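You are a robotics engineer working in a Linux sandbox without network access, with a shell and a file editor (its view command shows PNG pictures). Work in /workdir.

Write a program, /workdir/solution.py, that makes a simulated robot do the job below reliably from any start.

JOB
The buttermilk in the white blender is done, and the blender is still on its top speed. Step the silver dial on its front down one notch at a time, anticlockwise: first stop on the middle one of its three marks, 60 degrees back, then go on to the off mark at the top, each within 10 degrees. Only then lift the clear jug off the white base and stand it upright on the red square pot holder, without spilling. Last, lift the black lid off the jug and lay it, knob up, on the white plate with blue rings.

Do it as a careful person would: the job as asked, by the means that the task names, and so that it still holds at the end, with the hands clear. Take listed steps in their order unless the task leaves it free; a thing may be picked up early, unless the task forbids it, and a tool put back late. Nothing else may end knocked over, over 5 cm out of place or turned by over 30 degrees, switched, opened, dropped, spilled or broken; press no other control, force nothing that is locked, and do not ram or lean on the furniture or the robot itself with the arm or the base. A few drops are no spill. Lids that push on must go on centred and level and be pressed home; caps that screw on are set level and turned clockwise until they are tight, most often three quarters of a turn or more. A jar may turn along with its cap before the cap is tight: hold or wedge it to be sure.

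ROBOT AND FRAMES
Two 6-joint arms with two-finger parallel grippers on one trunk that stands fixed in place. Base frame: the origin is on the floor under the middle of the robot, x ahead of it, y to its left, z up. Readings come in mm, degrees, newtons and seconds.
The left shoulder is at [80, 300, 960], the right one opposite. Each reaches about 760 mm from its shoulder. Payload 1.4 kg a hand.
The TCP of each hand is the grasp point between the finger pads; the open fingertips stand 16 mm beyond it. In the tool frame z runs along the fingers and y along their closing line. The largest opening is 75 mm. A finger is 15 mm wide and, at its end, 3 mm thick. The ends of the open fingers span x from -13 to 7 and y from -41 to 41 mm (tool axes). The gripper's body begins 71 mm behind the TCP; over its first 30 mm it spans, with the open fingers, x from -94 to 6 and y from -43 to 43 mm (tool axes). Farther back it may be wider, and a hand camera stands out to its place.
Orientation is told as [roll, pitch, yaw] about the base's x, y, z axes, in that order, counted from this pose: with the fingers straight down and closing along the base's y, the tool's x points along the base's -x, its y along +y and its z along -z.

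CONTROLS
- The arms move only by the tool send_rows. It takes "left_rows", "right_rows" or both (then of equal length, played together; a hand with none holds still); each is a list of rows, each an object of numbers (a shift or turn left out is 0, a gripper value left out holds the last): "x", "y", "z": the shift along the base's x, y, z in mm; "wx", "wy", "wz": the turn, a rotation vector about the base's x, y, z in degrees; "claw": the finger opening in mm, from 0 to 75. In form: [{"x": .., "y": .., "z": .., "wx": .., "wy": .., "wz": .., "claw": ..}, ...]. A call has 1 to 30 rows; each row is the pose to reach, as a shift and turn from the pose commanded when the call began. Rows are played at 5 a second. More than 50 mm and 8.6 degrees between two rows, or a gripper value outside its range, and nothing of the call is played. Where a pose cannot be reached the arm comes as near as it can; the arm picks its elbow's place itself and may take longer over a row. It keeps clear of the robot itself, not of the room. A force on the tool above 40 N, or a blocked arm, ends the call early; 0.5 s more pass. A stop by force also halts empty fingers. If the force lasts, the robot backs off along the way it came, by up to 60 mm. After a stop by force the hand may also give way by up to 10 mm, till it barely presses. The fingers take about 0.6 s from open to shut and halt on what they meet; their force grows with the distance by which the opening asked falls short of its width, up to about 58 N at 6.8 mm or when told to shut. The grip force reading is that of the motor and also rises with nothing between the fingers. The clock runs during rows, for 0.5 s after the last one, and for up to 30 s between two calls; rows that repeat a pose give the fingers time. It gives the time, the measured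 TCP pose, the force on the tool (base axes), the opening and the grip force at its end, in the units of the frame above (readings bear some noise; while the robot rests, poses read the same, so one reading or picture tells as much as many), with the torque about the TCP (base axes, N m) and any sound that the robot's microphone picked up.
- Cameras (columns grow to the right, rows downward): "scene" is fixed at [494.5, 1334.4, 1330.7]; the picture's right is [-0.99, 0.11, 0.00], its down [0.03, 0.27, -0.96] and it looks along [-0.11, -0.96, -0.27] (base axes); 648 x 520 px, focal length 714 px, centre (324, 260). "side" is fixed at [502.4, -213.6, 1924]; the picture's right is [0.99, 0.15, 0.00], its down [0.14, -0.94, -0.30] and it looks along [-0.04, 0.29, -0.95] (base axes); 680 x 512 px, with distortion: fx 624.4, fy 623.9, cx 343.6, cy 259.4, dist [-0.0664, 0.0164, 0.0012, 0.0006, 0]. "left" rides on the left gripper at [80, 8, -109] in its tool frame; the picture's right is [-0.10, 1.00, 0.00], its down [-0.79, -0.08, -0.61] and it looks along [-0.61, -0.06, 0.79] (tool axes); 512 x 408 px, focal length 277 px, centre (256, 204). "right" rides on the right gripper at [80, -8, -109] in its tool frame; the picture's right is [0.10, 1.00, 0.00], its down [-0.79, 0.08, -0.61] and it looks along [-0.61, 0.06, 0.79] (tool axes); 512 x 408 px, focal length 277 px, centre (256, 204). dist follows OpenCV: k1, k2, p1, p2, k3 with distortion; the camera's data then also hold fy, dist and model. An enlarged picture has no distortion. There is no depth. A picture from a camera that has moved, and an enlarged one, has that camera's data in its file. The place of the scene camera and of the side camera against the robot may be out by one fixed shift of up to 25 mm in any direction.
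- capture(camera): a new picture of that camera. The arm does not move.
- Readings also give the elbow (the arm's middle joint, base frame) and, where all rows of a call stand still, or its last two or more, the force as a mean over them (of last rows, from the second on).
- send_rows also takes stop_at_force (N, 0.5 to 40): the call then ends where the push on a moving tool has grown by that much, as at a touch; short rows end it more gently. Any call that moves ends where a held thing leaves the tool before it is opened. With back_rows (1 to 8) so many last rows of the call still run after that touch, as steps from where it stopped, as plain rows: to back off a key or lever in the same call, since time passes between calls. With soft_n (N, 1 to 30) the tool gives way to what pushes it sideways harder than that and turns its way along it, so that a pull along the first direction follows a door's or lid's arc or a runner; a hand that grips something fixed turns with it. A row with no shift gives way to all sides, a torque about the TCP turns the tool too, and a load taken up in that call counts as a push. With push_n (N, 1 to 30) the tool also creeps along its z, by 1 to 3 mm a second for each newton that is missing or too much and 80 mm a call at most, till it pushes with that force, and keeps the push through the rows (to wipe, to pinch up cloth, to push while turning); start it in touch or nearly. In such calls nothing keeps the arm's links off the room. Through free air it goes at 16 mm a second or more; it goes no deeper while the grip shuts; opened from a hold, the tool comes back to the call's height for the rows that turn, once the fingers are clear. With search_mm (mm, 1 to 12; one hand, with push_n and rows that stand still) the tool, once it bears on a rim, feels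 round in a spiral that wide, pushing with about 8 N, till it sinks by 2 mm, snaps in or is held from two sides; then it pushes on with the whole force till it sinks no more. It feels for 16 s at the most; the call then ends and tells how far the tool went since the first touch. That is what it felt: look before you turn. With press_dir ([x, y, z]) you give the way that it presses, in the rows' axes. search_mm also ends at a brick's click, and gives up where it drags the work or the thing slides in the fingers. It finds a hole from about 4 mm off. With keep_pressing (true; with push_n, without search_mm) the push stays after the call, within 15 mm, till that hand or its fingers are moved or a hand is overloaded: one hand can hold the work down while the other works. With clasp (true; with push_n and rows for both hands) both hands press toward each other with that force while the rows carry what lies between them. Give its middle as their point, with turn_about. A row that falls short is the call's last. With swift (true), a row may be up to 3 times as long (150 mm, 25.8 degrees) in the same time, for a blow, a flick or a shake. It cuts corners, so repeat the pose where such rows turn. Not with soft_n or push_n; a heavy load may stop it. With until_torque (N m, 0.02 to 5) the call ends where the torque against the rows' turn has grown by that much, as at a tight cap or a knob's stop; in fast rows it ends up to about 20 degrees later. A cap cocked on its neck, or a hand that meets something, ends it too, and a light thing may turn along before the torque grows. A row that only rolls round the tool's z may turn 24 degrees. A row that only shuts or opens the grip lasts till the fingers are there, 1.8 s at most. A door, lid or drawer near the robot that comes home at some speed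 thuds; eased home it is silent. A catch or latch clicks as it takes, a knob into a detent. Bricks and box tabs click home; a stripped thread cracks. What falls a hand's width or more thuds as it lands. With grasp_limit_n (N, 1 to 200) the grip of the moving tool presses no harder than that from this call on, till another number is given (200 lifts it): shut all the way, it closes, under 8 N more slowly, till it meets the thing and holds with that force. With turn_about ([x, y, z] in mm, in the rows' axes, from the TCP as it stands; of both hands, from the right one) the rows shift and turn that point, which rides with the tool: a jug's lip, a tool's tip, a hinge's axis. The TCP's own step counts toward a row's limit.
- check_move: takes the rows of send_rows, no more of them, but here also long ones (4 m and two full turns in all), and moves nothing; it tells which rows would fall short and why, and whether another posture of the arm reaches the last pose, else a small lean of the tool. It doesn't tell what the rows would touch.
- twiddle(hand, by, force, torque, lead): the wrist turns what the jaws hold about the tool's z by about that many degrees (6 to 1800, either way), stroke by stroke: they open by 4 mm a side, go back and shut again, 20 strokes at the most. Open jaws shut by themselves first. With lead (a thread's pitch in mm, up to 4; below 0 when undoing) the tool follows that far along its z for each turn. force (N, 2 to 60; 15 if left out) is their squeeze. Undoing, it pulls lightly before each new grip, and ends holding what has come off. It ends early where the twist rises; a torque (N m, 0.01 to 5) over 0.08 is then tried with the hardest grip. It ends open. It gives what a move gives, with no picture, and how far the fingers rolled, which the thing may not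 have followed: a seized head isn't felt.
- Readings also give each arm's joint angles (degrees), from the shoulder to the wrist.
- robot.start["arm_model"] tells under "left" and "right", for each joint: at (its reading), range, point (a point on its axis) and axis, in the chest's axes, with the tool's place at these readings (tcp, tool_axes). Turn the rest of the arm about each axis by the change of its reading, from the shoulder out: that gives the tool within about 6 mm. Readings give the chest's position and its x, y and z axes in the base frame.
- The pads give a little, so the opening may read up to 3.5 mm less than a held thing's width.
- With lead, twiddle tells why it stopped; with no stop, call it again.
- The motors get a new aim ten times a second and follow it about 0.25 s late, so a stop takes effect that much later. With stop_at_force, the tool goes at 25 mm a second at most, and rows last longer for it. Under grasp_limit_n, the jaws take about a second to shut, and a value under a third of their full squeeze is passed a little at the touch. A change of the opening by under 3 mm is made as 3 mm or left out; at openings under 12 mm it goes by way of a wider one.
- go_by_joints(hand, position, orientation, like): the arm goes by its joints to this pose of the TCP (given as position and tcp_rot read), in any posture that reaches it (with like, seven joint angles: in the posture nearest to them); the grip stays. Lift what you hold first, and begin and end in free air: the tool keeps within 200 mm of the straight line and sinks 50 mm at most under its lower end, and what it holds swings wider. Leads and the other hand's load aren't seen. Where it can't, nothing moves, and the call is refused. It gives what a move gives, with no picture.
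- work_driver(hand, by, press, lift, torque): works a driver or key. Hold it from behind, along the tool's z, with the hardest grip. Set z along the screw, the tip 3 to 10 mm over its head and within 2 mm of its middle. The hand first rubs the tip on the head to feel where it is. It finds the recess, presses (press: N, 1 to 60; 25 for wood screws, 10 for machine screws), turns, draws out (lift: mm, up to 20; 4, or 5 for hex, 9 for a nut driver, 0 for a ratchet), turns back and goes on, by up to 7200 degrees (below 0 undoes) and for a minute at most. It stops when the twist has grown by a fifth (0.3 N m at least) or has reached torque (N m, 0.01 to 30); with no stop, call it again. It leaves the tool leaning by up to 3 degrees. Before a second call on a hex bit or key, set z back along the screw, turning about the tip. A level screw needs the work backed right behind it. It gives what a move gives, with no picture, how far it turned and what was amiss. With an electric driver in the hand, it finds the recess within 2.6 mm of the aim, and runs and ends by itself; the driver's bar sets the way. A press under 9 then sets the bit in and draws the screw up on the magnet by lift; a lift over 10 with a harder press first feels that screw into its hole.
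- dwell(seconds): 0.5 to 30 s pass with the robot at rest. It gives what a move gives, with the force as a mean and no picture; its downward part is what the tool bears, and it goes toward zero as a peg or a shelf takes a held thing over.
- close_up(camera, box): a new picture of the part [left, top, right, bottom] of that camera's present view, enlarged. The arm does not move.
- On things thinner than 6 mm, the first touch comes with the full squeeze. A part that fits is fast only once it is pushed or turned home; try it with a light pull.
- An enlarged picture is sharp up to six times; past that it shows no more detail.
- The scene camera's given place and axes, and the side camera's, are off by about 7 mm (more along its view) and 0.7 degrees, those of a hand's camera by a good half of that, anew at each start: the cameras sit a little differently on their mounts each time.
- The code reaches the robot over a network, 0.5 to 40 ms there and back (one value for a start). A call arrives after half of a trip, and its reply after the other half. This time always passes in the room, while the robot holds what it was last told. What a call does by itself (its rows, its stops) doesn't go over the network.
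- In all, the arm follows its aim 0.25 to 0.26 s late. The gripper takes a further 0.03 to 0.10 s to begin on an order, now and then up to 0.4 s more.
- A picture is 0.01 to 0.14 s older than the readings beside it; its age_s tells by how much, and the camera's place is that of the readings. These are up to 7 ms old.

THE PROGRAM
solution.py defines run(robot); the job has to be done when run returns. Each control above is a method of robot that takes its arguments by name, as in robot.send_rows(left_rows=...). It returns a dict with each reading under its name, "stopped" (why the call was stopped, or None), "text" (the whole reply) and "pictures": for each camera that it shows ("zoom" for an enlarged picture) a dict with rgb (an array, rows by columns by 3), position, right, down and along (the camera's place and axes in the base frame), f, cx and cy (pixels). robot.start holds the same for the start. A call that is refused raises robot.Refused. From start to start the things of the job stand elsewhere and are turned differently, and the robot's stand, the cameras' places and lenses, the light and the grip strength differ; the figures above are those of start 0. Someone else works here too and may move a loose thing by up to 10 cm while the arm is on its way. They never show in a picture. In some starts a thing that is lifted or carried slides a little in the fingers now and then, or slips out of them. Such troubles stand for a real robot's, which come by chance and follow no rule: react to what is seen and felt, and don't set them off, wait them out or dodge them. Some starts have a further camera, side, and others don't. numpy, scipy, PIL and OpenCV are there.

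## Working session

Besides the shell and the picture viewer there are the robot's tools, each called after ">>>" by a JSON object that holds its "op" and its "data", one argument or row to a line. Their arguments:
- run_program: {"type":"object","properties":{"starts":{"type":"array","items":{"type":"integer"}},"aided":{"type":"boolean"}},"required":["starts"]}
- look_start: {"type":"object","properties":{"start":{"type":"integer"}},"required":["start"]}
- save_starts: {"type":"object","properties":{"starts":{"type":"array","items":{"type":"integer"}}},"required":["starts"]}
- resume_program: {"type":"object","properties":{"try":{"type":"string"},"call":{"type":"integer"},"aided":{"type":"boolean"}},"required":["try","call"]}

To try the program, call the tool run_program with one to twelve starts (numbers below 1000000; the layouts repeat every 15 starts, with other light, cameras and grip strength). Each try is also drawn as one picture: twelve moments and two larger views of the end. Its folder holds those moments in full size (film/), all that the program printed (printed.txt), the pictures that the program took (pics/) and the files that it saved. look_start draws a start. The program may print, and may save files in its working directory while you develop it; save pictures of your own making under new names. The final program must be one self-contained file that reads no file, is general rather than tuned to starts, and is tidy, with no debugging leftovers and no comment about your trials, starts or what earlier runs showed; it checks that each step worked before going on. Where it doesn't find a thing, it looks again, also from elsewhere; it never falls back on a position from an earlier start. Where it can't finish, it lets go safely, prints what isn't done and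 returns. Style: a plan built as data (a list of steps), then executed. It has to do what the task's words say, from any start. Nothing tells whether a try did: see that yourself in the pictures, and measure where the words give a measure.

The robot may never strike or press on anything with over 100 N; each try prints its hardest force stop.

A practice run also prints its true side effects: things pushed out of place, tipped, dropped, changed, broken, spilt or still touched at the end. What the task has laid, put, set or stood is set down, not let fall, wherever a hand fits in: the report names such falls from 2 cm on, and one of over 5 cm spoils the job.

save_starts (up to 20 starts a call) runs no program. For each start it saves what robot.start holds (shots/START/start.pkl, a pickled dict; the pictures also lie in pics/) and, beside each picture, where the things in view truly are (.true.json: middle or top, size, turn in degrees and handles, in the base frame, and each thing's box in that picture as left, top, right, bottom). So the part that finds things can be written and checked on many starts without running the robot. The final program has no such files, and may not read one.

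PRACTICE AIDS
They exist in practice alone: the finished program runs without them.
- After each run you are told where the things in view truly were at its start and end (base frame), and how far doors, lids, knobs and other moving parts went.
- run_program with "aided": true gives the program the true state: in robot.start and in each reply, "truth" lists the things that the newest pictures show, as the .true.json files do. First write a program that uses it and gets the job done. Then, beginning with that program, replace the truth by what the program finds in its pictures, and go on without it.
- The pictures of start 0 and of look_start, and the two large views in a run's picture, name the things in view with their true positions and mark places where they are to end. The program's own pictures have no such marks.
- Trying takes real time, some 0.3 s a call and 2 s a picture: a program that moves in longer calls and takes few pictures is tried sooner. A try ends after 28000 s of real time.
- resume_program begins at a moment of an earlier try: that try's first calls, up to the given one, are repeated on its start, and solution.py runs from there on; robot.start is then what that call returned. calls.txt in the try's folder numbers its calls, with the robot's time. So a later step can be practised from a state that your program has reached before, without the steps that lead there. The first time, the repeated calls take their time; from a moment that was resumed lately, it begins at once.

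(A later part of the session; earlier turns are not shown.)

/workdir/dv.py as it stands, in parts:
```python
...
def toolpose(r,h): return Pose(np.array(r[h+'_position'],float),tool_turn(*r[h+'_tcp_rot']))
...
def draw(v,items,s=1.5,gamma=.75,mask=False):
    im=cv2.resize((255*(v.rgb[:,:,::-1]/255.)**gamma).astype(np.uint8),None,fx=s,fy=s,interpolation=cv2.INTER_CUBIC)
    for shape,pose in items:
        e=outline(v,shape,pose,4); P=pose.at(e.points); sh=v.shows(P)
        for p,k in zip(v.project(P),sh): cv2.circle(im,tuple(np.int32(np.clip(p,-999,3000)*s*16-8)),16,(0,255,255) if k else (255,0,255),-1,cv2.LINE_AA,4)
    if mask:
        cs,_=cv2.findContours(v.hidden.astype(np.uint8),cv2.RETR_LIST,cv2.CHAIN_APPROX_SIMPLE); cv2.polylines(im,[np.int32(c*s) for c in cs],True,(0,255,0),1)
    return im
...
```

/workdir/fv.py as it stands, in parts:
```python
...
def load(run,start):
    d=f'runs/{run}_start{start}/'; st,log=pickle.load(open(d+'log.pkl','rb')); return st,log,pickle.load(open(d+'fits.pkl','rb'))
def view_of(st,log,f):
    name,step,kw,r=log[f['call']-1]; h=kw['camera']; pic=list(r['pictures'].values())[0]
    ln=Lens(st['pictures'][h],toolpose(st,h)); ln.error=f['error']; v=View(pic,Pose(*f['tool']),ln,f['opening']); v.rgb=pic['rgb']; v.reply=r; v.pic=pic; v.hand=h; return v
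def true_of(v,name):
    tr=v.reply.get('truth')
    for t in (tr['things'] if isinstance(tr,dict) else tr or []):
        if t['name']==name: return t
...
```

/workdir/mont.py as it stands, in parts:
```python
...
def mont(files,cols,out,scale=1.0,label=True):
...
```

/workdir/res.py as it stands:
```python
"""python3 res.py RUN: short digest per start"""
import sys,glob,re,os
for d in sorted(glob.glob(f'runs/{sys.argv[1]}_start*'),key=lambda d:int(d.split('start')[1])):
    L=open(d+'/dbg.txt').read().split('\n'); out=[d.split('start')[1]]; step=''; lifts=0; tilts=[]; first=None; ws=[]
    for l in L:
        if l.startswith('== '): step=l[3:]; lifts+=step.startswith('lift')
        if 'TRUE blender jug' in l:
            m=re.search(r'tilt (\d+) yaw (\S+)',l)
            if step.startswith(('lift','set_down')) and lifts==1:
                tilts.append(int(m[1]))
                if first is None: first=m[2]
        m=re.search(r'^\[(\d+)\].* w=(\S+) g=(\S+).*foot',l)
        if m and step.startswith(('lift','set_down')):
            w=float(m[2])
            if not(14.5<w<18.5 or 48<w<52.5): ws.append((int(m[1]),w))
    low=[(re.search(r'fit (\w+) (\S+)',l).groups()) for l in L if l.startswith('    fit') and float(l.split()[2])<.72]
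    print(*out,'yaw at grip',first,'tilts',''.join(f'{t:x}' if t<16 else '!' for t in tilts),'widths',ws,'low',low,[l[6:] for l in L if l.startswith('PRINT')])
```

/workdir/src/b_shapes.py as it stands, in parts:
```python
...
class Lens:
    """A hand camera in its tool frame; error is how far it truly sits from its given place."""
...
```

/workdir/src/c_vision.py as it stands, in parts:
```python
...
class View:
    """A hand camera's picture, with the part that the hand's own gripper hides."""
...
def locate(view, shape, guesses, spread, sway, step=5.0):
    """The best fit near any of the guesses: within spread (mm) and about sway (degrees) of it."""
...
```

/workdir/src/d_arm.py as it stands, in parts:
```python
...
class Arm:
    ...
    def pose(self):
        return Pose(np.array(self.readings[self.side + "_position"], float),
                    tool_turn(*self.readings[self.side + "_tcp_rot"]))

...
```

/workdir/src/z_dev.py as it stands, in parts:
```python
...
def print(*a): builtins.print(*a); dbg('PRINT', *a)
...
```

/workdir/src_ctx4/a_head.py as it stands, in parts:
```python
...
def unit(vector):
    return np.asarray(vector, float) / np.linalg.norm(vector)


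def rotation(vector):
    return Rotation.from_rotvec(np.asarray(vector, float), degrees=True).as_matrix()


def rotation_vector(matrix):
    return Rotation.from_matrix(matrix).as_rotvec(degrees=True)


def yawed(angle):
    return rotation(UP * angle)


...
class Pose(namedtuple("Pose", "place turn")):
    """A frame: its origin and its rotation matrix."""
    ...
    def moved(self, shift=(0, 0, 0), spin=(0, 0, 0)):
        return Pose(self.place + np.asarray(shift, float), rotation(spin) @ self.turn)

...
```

```bash
cd /workdir && python3 - <<'P'
import pickle,cv2,numpy as np
st,log=pickle.load(open('runs/026_start43/log.pkl','rb'))
for n,t,kw,r in log:
    tr=r.get('truth'); 
    print(n,kw,r.get('clock'),r.get('right_position'),r.get('right_tcp_rot'),r.get('right_grip_width'))
    if tr:
        for t in (tr['things'] if isinstance(tr,dict) else tr):
            if t['name'] in('blender jug','blender lid'): print('  ',{k:v for k,v in t.items() if k in('name','centre','tilt','yaw','handles','foot_top_z')})
a=log[0][3]['pictures']['right']['rgb'][::-1,::-1]; b=log[3][3]['pictures']['right']['rgb'][::-1,::-1]
c=cv2.imread('runs/026_start43/film/10_92s.png')[...,::-1]; d=cv2.imread('runs/026_start43/film/11_94s.png')[...,::-1]
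print(c.shape)
top=np.hstack([a,b]); bot=np.hstack([c,d]); bot=cv2.resize(bot,(1024,int(bot.shape[0]*1024/bot.shape[1])))
cv2.imwrite('v/a.png',np.vstack([top,bot])[...,::-1])
P
```

```text
capture {'camera': 'right'} None None None None
   {'name': 'blender jug', 'centre': [678.0, -110.0, 1073.0], 'yaw': -93.0, 'tilt': 31, 'foot_top_z': [930.0, 1217.0], 'handles': [[677.0, -169.0, 1137.0]]}
   {'name': 'blender lid', 'centre': [696.0, -31.0, 1152.0], 'yaw': -93.0, 'tilt': 31, 'foot_top_z': [1090.0, 1215.0], 'handles': [[698.0, -24.0, 1164.0]]}
capture {'camera': 'scene'} None None None None
   {'name': 'blender jug', 'centre': [679.0, -111.0, 1073.0], 'yaw': -95.0, 'tilt': 31, 'foot_top_z': [929.0, 1217.0], 'handles': [[678.0, -170.0, 1136.0]]}
   {'name': 'blender lid', 'centre': [700.0, -33.0, 1153.0], 'yaw': -95.0, 'tilt': 31, 'foot_top_z': [1090.0, 1216.0], 'handles': [[703.0, -26.0, 1164.0]]}
dwell {'seconds': 1} 93.8 [671.0, -166.4, 1152.1] [46.3, -85.7, -42.7] 17.4
   {'name': 'blender jug', 'centre': [701.0, -110.0, 1070.0], 'yaw': -128.0, 'tilt': 35, 'foot_top_z': [920.0, 1220.0], 'handles': [[669.0, -170.0, 1123.0]]}
   {'name': 'blender lid', 'centre': [781.0, -92.0, 1147.0], 'yaw': -128.0, 'tilt': 35, 'foot_top_z': [1072.0, 1223.0], 'handles': [[788.0, -91.0, 1159.0]]}
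capture {'camera': 'right'} None None None None
   {'name': 'blender jug', 'centre': [701.0, -110.0, 1070.0], 'yaw': -127.0, 'tilt': 35, 'foot_top_z': [920.0, 1220.0], 'handles': [[669.0, -170.0, 1123.0]]}
   {'name': 'blender lid', 'centre': [781.0, -92.0, 1147.0], 'yaw': -128.0, 'tilt': 35, 'foot_top_z': [1072.0, 1223.0], 'handles': [[788.0, -91.0, 1159.0]]}
(400, 640, 3)
```

View /workdir/v/a.png

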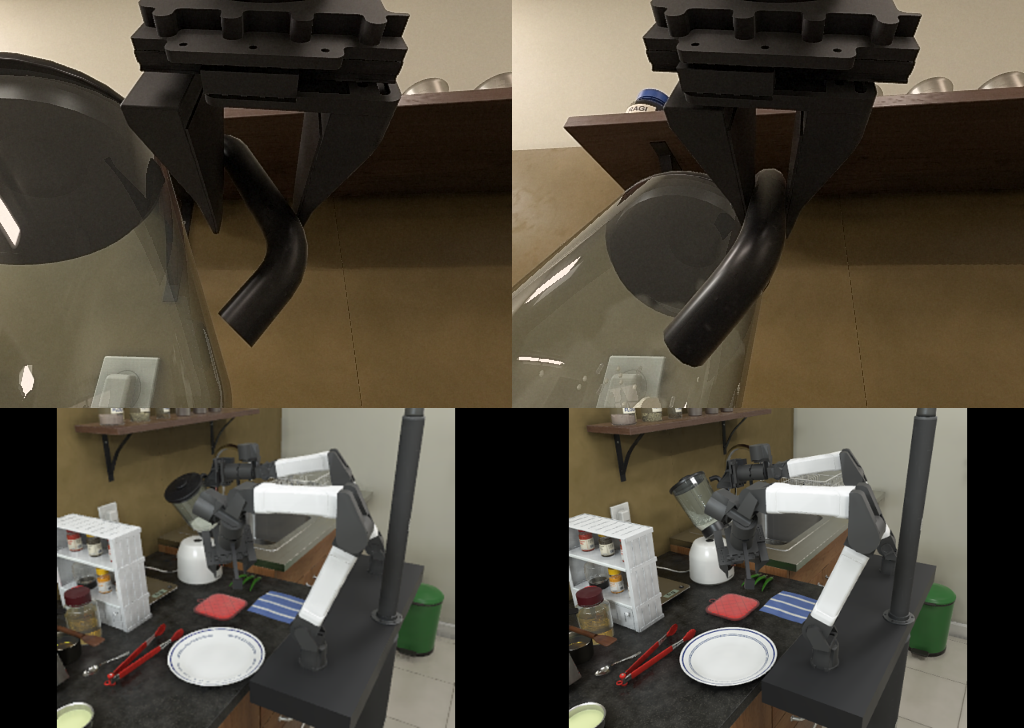

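```bash
cd /workdir && cat > ih.py <<'P'
from fv import *
import glob,re
def true_jug(r):
    tr=r.get('truth'); T={t['name']:t for t in (tr['things'] if isinstance(tr,dict) else tr or [])}
    if 'blender jug' not in T or 'blender lid' not in T or not T['blender jug'].get('handles'): return None
    c=np.array(T['blender jug']['centre']); L=np.array(T['blender lid']['centre'])-c; H=np.array(T['blender jug']['handles'][0])-c
    a=unit(L+25/83*H); h=H-24*a; h=unit(h-(h@a)*a)
    return Pose(c-103*a-25*h,np.array([np.cross(-h,a),-h,a]).T)
def snaps(run,start):
    st,log,fits=load(run,start); last=dict(st); err=[f['error'] for f in fits if f['name']=='HANDLE_BEND'][0]
    ln=Lens(st['pictures']['right'],toolpose(st,'right')); ln.error=err; out=[]; jug=None
    for i,(n,step,kw,r) in enumerate(log):
        if 'right_position' in r: last.update(r)
        for f in fits:
            if f['call']==i+1 and f['name']=='HANDLE_BEND': jug=Pose(*f['pose']); hang=None
        if n=='capture' and kw['camera']=='right' and last['right_finger_force']>20 and jug is not None:
            tool=toolpose(last,'right'); v=View(r['pictures']['right'],tool,ln,last['right_grip_width']); v.rgb=r['pictures']['right']['rgb']
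            if hang is None: hang=Pose(tool.own(jug.place),tool.turn.T@jug.turn)
            v.call=i+1; v.true=true_jug(r); v.hang=hang; v.start=start; out.append(v)
    return out
def lifted(shape,h): return [p._replace(points=p.points+h*UP,keep=None) for p in shape]
def tilt(p): return np.degrees(np.arccos(np.clip(p.turn[2,2],-1,1)))
P
cat > t1.py <<'P'
from ih import *
SH=HANDLE+lifted(LID_FOOT,LID_SEAT)
ims=[]
for run,s,idx in (('025',43,(0,1,2)),('025',41,(1,2,3)),('025',46,(0,2,3))):
    V=snaps(run,s)
    for i in idx:
        v=V[i]; tool=v.tool
        g=v.true; 
        if g is None: g=Pose(tool.at(v.hang.place),tool.turn@v.hang.turn)
        else: g=g.moved(V[0].tool.at(V[0].hang.place)-V[0].true.place)
        f=locate(v,SH,[g],(12,12,12),(8,8,8),3)
        print(s,v.call,round(f.support,2),'tilt',round(tilt(f.pose)),round(tilt(g)),'rot',np.round(rotation_vector(f.pose.turn@g.turn.T)),'grip in jug',np.round(f.pose.own(tool.place)))
        ims.append(draw(v,[(SH,f.pose)],1.0)[::-1,::-1].copy())
mont(ims,3,'v/a.png',1)
P
python3 t1.py
```

```text
43 78 0.78 tilt 2 0 rot [-1. -2.  1.] grip in jug [   3. -108.  119.]
43 88 0.93 tilt 34 37 rot [ 6. -2.  3.] grip in jug [ -10. -114.  135.]
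43 97 1.0 tilt 53 57 rot [-1. -5. -1.] grip in jug [   1. -104.  134.]
41 81 1.0 tilt 25 29 rot [ 0. -5.  1.] grip in jug [  -1. -108.  136.]
41 90 1.0 tilt 25 30 rot [-0. -6. -0.] grip in jug [   3. -106.  137.]
41 104 1.0 tilt 22 27 rot [-0. -6. -1.] grip in jug [   3. -105.  137.]
46 72 0.56 tilt 5 2 rot [  7.  -1. -13.] grip in jug [  46. -106.  113.]
46 90 0.54 tilt 6 7 rot [ 7. -1. -9.] grip in jug [  40. -102.  116.]
46 104 0.51 tilt 5 5 rot [  5.  -1. -10.] grip in jug [ 44. -94. 113.]
```

View /workdir/v/a.png

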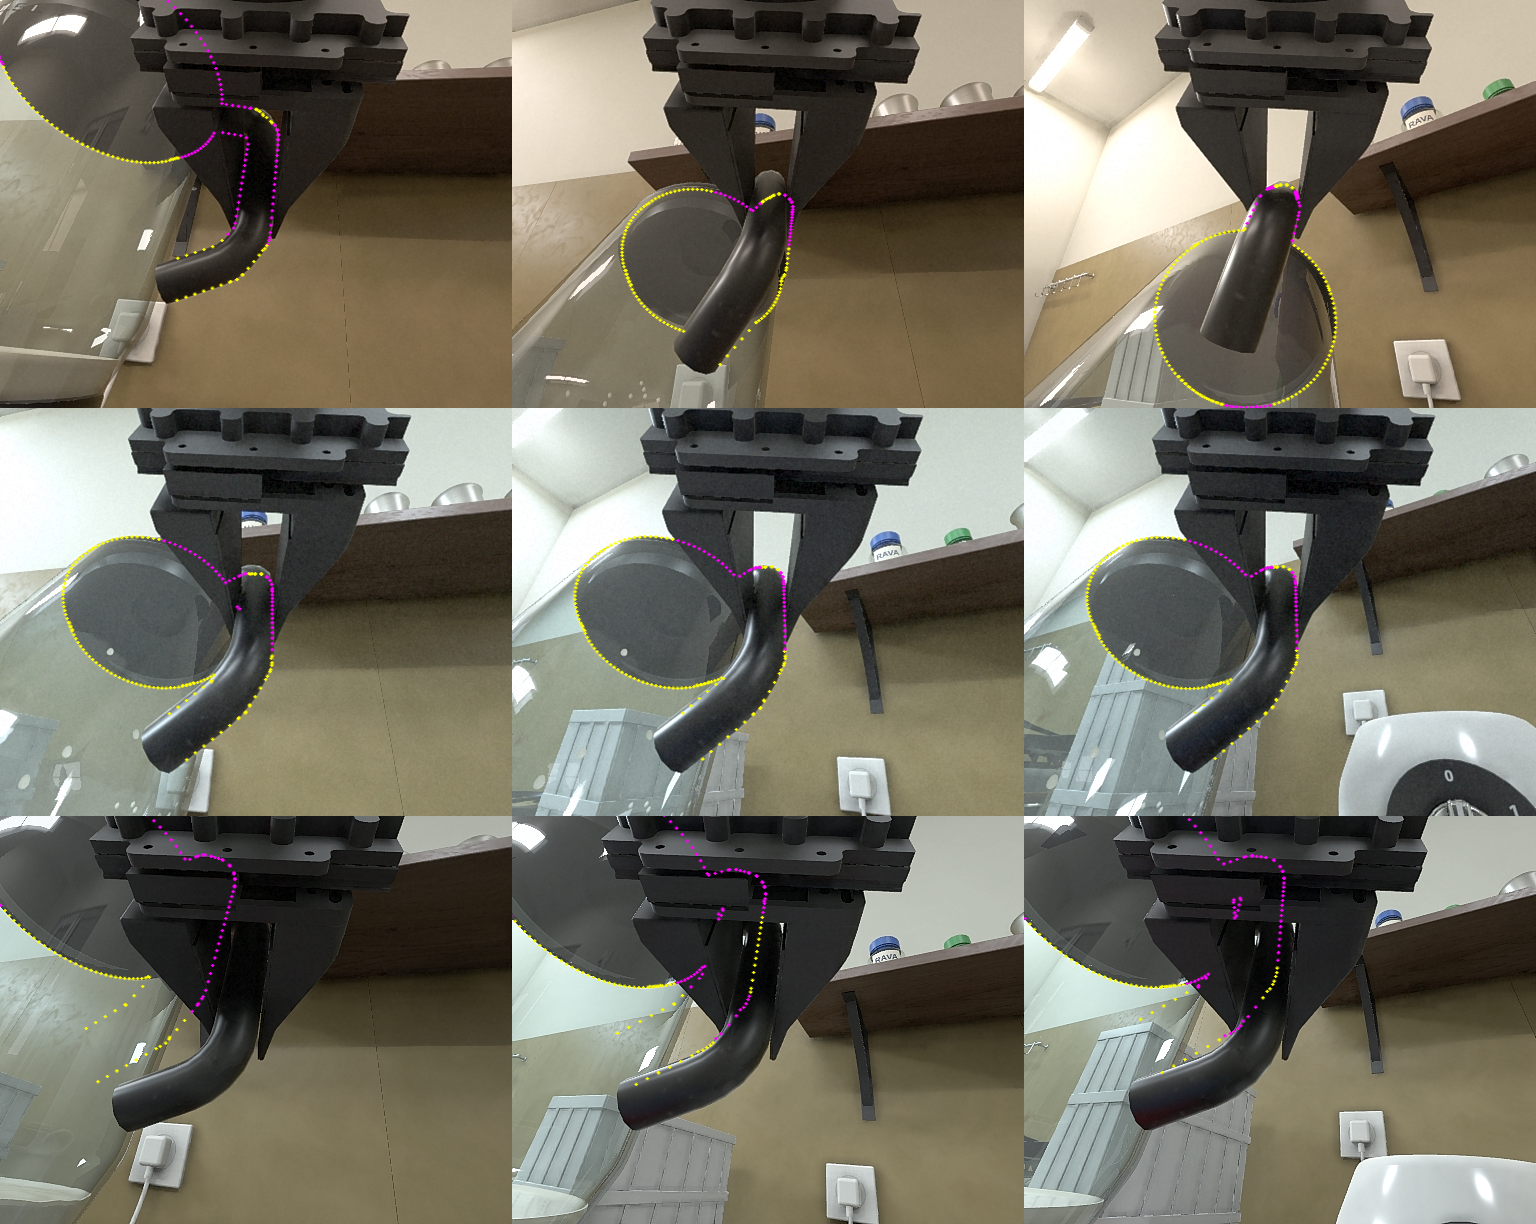

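```bash
cd /workdir && python3 res.py 025 | cut -c1-150; cat > t1.py <<'P'
from ih import *
import sys,time
def recentred(shape,origin):
    return [p._replace(points=p.points-origin,keep=None if p.keep is None else (lambda pts,k=p.keep:k(pts+origin))) for p in shape]
SH=recentred(HANDLE+lifted(LID_FOOT,LID_SEAT),HANDLE_GRIP)
def job(a):
    run,s=a; out=[]
    V=snaps(run,s)
    for v in V[:5]:
        tool=v.tool; t=time.time()
        base=tool.turn@v.hang.turn
        G=[Pose(tool.place,rotation(tool.turn[:,1]*p)@base@yawed(y)).moved(-10*(rotation(tool.turn[:,1]*p)@base)[:,2]) for p in range(-20,61,10) for y in range(-75,46,15)]
        f=locate(v,SH,G,(6,6,25),(10,10,10),5)
        g=v.true
        out.append(f"{s} {v.call} sup {f.support:.2f} tilt {tilt(f.pose):.0f} "+('' if g is None else f"true {tilt(g):.0f} err {np.round(rotation_vector(f.pose.turn@g.turn.T))}")+f" in hand {np.round(rotation_vector(base.T@f.pose.turn))} tcp {np.round(f.pose.own(tool.place))} {time.time()-t:.0f}s")
    return out
if __name__=='__main__':
    from multiprocessing import Pool
    R=[('024',31),('024',35)]+[('025',s) for s in (39,40,41,42,43,46,47)]
    with Pool(2) as p:
        for o in p.map(job,R): print('\n'.join(o))
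P
OMP_NUM_THREADS=1 python3 t1.py
```

```text
39 yaw at grip -90.0 tilts 022255554 widths [] low [('COLLAR', '0.67'), ('COLLAR', '0.70')] ['Done.']
40 yaw at grip -90.0 tilts 011100012 widths [] low [('LID_TOP', '0.70')] ['Done.']
41 yaw at grip -90.0 tilts 0!!!!!!!!!!!!!!!! widths [(76, 37.1)] low [('COLLAR', '0.46'), ('COLLAR', '0.48'), ('COLLAR', '0.59'), ('COLLAR', '0.47'), 
42 yaw at grip -90.0 tilts 021211112 widths [] low [('TIPS', '0.70')] ['Done.']
43 yaw at grip -90.0 tilts 0!!!!!!!!!!!!!!!!!!!!!!!!!!!!!!!!!!!!!!!!!!!!!!!!! widths [(83, 40.3)] low [('COLLAR', '0.34'), ('COLLAR', '0.35'), ('COLLA
44 yaw at grip -90.0 tilts 032211101 widths [] low [] ['Done.']
45 yaw at grip -90.0 tilts 021111113 widths [] low [] ['Done.']
46 yaw at grip -89.0 tilts 186644433 widths [] low [('COLLAR', '0.71'), ('COLLAR', '0.65')] ['Done.']
47 yaw at grip -90.0 tilts 020001122 widths [] low [('LID_TOP', '0.64')] ['Done.']
48 yaw at grip -90.0 tilts 021211112 widths [] low [] ['Done.']
49 yaw at grip -90.0 tilts 02121112 widths [] low [('LID_TOP', '0.66')] ['Done.']
50 yaw at grip -90.0 tilts 032211112 widths [] low [] ['Done.']multiprocessing.pool.RemoteTraceback: 
"""
Traceback (most recent call last):
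  File "/workdir/t1.py", line 8, in job
    V=snaps(run,s)
  File "/workdir/ih.py", line 10, in snaps
    st,log,fits=load(run,start); last=dict(st); err=[f['error'] for f in fits if f['name']=='HANDLE_BEND'][0]
                                                    ~~~~~~~~~~~~~~~~~~~~~~~~~~~~~~~~~~~~~~~~~~~~~~~~~~~~~~^^^
IndexError: list index out of range
"""

The above exception was the direct cause of the following exception:

Traceback (most recent call last):
  File "/workdir/t1.py", line 21, in <module>
    for o in p.map(job,R): print('\n'.join(o))
             ~~~~~^^^^^^^
IndexError: list index out of range
```

```bash
cd /workdir && sed -i "s/f\['name'\]=='HANDLE_BEND'/f['name'].startswith('HANDLE')/g" ih.py && OMP_NUM_THREADS=1 python3 t1.py
```

```text
31 68 sup 0.91 tilt 7 true 4 err [ 7. -6.  4.] in hand [ 1.  0. -5.] tcp [ 7. -2.  3.] 1s
31 77 sup 0.89 tilt 12 true 14 err [ 9. -2.  6.] in hand [-1. 13. -1.] tcp [19.  0. 11.] 1s
31 86 sup 0.89 tilt 11 true 13 err [10.  1. 10.] in hand [-1. 13.  3.] tcp [ 8. -3.  7.] 1s
31 100 sup 0.87 tilt 11 true 12 err [ 9.  2. 11.] in hand [-1. 14.  4.] tcp [11. -2.  8.] 1s
31 111 sup 0.87 tilt 7 true 13 err [ 9. -4.  4.] in hand [-3.  9. -4.] tcp [11. -0.  2.] 1s
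35 74 sup 0.76 tilt 5 true 0 err [-3.  4.  5.] in hand [1. 1. 5.] tcp [ 3.  0. -6.] 1s
35 83 sup 0.73 tilt 8 true 3 err [-1.  6.  9.] in hand [1. 3. 8.] tcp [ 4. -2. -1.] 1s
35 92 sup 0.71 tilt 13 true 2 err [-3. 10. 16.] in hand [ 1.  8. 16.] tcp [ 0. -3.  0.] 1s
35 106 sup 0.73 tilt 8 true 1 err [-1. -9. -9.] in hand [ -2. -10. -10.] tcp [ -7.  -1. -13.] 1s
35 115 sup 0.77 tilt 3 true 0 err [-3.  2. 12.] in hand [-1.  0. 11.] tcp [-14.  -1.  -9.] 1s
39 67 sup 0.69 tilt 4 true 0 err [2. 3. 7.] in hand [1. 1. 6.] tcp [ 2. -1.  1.] 1s
39 76 sup 0.66 tilt 5 true 1 err [4. 3. 6.] in hand [0. 1. 5.] tcp [ 3. -1.  1.] 1s
39 85 sup 0.72 tilt 5 true 2 err [4. 2. 4.] in hand [0. 1. 1.] tcp [ 9. -0.  7.] 1s
39 97 sup 0.77 tilt 17 true 7 err [ 8.  9. 17.] in hand [ 2. 14. 12.] tcp [ 6. -2. 16.] 1s
39 108 sup 0.74 tilt 7 true 6 err [ 3. -0.  1.] in hand [-1.  4. -4.] tcp [13.  3.  9.] 1s
40 72 sup 0.75 tilt 1 true 0 err [ 1. -0.  5.] in hand [ 0. -0.  5.] tcp [5. 0. 1.] 1s
40 81 sup 0.71 tilt 2 true 2 err [ 1. -3.  2.] in hand [-1. -2.  1.] tcp [ 5.  1. -1.] 1s
40 90 sup 0.76 tilt 3 true 0 err [ 2. -2.  2.] in hand [-1. -2.  2.] tcp [ 6.  1. -0.] 1s
40 102 sup 0.74 tilt 4 true 0 err [ 2.  3. 10.] in hand [-0.  3. 10.] tcp [ 3. -1.  3.] 1s
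40 113 sup 0.75 tilt 3 true 0 err [ 3. -1.  4.] in hand [-1. -1.  3.] tcp [5. 0. 1.] 1s
41 71 sup 0.78 tilt 2 true 0 err [-0.  2.  8.] in hand [1. 3. 8.] tcp [ 4. -0.  5.] 1s
41 81 sup 0.93 tilt 35 true 29 err [-1.  6.  8.] in hand [-15.  33. -21.] tcp [  0.   0. -10.] 1s
41 90 sup 0.93 tilt 24 true 30 err [-1. -7. -1.] in hand [-12.  21. -32.] tcp [ 3.  2. 20.] 1s
41 104 sup 0.92 tilt 22 true 27 err [-0. -6. -1.] in hand [-12.  21. -32.] tcp [ 3.  2. 21.] 1s
41 115 sup 0.93 tilt 25 true 31 err [-0. -7. -1.] in hand [-12.  21. -32.] tcp [ 2.  2. 21.] 1s
42 66 sup 0.75 tilt 2 true 0 err [-1.  2.  7.] in hand [1. 1. 4.] tcp [ 6. -0.  2.] 1s
42 75 sup 0.70 tilt 1 true 2 err [-0. -2.  2.] in hand [-0. -2. -1.] tcp [ 6.  1. -1.] 1s
42 85 sup 0.73 tilt 1 true 1 err [-0. -1.  3.] in hand [-0. -1.  0.] tcp [ 7.  1. -0.] 1s
42 98 sup 0.81 tilt 9 true 2 err [ 0.  7. 18.] in hand [ 1.  9. 14.] tcp [ 4. -2.  8.] 1s
42 107 sup 0.76 tilt 1 true 1 err [0. 0. 5.] in hand [0. 2. 1.] tcp [10.  1.  6.] 1s
43 78 sup 0.79 tilt 2 true 0 err [-1. -1.  2.] in hand [ 0. -0.  4.] tcp [ 3. -0.  3.] 1s
43 88 sup 0.80 tilt 28 true 37 err [-4. -9. -2.] in hand [-21.  25. -52.] tcp [-1. -4. 22.] 1s
43 97 sup 0.94 tilt 53 true 57 err [-2. -5. -0.] in hand [-39.  41. -65.] tcp [ 1.  6. 16.] 1s
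43 109 sup 0.79 tilt 53 true 57 err [-1. -5. -2.] in hand [-45.  49. -65.] tcp [ 2.  6. 21.] 1s
43 128 sup 0.74 tilt 61 true 65 err [-2. -6. -1.] in hand [-46.  48. -67.] tcp [ 2.  6. 21.] 1s
46 72 sup 0.72 tilt 6 true 2 err [ 8. -2.  9.] in hand [1. 1. 2.] tcp [ 8. -2.  4.] 1s
46 81 sup 0.72 tilt 11 true 9 err [10.  1. 10.] in hand [-0.  9.  5.] tcp [18. -1. 10.] 1s
46 90 sup 0.70 tilt 7 true 7 err [10. -2.  5.] in hand [-2.  5.  0.] tcp [13. -1.  5.] 1s
46 104 sup 0.69 tilt 7 true 5 err [10. -2.  5.] in hand [-2.  5. -0.] tcp [14. -1.  4.] 1s
46 113 sup 0.69 tilt 8 true 3 err [10. -2.  5.] in hand [-1.  5.  0.] tcp [14. -1.  5.] 1s
47 67 sup 0.77 tilt 4 true 0 err [2. 3. 8.] in hand [1. 2. 7.] tcp [ 3. -1.  1.] 1s
47 76 sup 0.75 tilt 7 true 2 err [ 1. -9. -8.] in hand [-1. -9. -8.] tcp [-5. -1. -6.] 1s
47 86 sup 0.76 tilt 4 true 1 err [4. 0. 6.] in hand [0. 0. 5.] tcp [ 1. -1. -1.] 1s
47 99 sup 0.77 tilt 6 true 1 err [ 6. -1.  3.] in hand [ 2. -0.  3.] tcp [ 4. -4.  3.] 1s
47 108 sup 0.77 tilt 6 true 3 err [4. 2. 9.] in hand [0. 3. 9.] tcp [ 2. -1.  1.] 1s
```

```bash
cd /workdir && cat > t2.py <<'P'
from ih import *
ims=[]
for s,n in ((41,5),(43,4)):
    st,log,fits=load('025',s)
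    F=[f for f in fits if f['name']=='COLLAR'][:n]
    for f in F:
        v=view_of(st,log,f); g=true_jug(v.reply); pad=[Pose(*p['pose']) for p in fits if p['name']=='POT_HOLDER' and p['call']==f['call']][0]
        tp=true_of(v,'pot holder'); off=pad.place-(np.array(tp['centre'])+[9*np.cos(np.radians(tp['yaw']+90))*0,0,-6])
        g=g.moved(off)
        r=locate(v,COLLAR,[g],(40,40,40),(8,8,0),4)
        print(s,f['call'],round(r.support,2),'tilt',round(tilt(g)),round(tilt(r.pose)),'moved',np.round(r.pose.place-g.place),'old',round(f['support'],2))
        ims.append(draw(v,[(COLLAR,r.pose)],.9)[::-1,::-1].copy())
mont(ims,3,'v/a.png',1)
P
python3 t2.py
```

```text
41 97 0.61 tilt 29 28 moved [11.  9.  2.] old 0.46
41 102 0.7 tilt 28 28 moved [9. 5. 1.] old 0.48
41 107 0.7 tilt 26 27 moved [10.  4. -0.] old 0.59
41 129 0.77 tilt 30 29 moved [11. 11.  0.] old 0.47
41 135 0.72 tilt 30 29 moved [10.  8.  2.] old 0.37
43 105 0.79 tilt 55 53 moved [ 17.  -9. -10.] old 0.34
43 111 0.71 tilt 57 56 moved [13. -4. -7.] old 0.35
43 114 0.74 tilt 58 56 moved [13. -3. -7.] old 0.36
43 117 0.72 tilt 58 56 moved [13. -3. -8.] old 0.36
```

View /workdir/v/a.png

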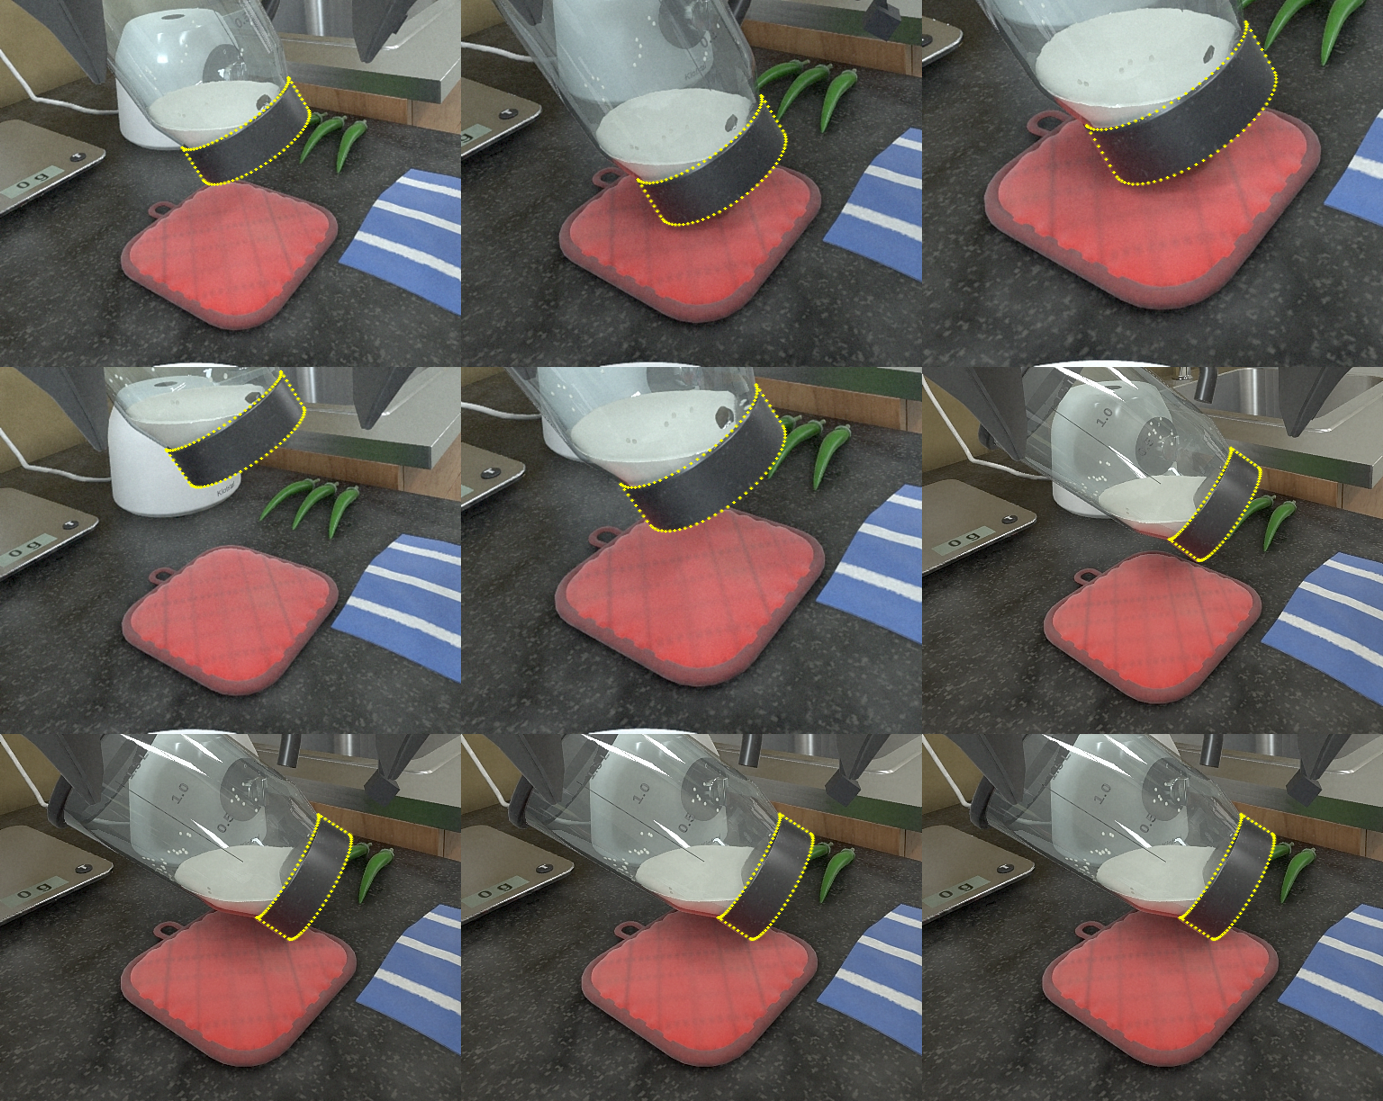

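```bash
cd /workdir && cat > t3.py <<'P'
from t1 import *
def job(a):
    run,s=a; out=[]
    V=snaps(run,s)
    for v in V[:5]:
        tool=v.tool
        e=Pose(tool.at(v.hang.at(HANDLE_GRIP)),tool.turn@v.hang.turn)
        f=locate(v,SH,[e],(4,4,4),(3,3,3),4)
        out.append(f"{f.support:.2f}/{tilt(f.pose):.0f}({tilt(v.true) if v.true else -1:.0f})")
    return f'{s}: '+'  '.join(out)
if __name__=='__main__':
    from multiprocessing import Pool
    R=[('024',s) for s in (25,31,35,36,37,38)]+[('025',s) for s in range(39,51)]
    with Pool(2) as p:
        print('\n'.join(p.map(job,R)))
P
OMP_NUM_THREADS=1 python3 t3.py
```

```text
25: 0.67/2(0)  0.68/2(3)  0.74/2(4)  0.72/2(5)  0.71/3(4)
31: 0.93/7(4)  0.85/8(14)  0.89/7(13)  0.86/5(12)  0.87/6(13)
35: 0.70/4(0)  0.73/3(3)  0.72/4(2)  0.67/3(1)  0.68/2(0)
36: 0.73/4(0)  0.70/4(2)  0.75/4(1)  0.68/6(1)  0.68/7(1)
37: 0.76/3(0)  0.71/4(1)  0.76/5(0)  0.82/4(3)  0.81/5(2)
38: 0.63/4(0)  0.67/5(2)  0.69/4(1)  0.67/3(1)  0.71/2(1)
39: 0.64/3(0)  0.64/4(1)  0.71/4(2)  0.76/6(7)  0.75/7(6)
40: 0.76/2(0)  0.71/2(2)  0.76/3(0)  0.75/3(0)  0.74/3(0)
41: 0.76/2(0)  0.28/2(29)  0.24/3(30)  0.23/8(27)  0.21/2(31)
42: 0.73/1(0)  0.69/1(2)  0.73/1(1)  0.75/0(2)  0.74/2(1)
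43: 0.76/3(0)  0.21/3(37)  0.16/5(57)  0.18/8(57)  0.20/7(65)
44: 0.94/4(0)  0.87/4(2)  0.89/4(2)  0.90/3(1)  0.88/2(0)
45: 0.75/2(0)  0.71/2(2)  0.72/3(1)  0.72/4(1)  0.72/4(1)
46: 0.71/7(2)  0.72/5(9)  0.67/5(7)  0.67/6(5)  0.69/8(3)
47: 0.72/2(0)  0.74/3(2)  0.73/4(1)  0.77/5(1)  0.79/6(3)
48: 0.68/3(0)  0.67/4(3)  0.71/4(2)  0.73/3(1)  0.78/4(1)
49: 0.71/7(0)  0.71/8(2)  0.73/8(2)  0.71/9(1)  0.71/7(1)
50: 0.76/4(0)  0.74/5(3)  0.74/5(2)  0.72/4(2)  0.73/3(1)
```

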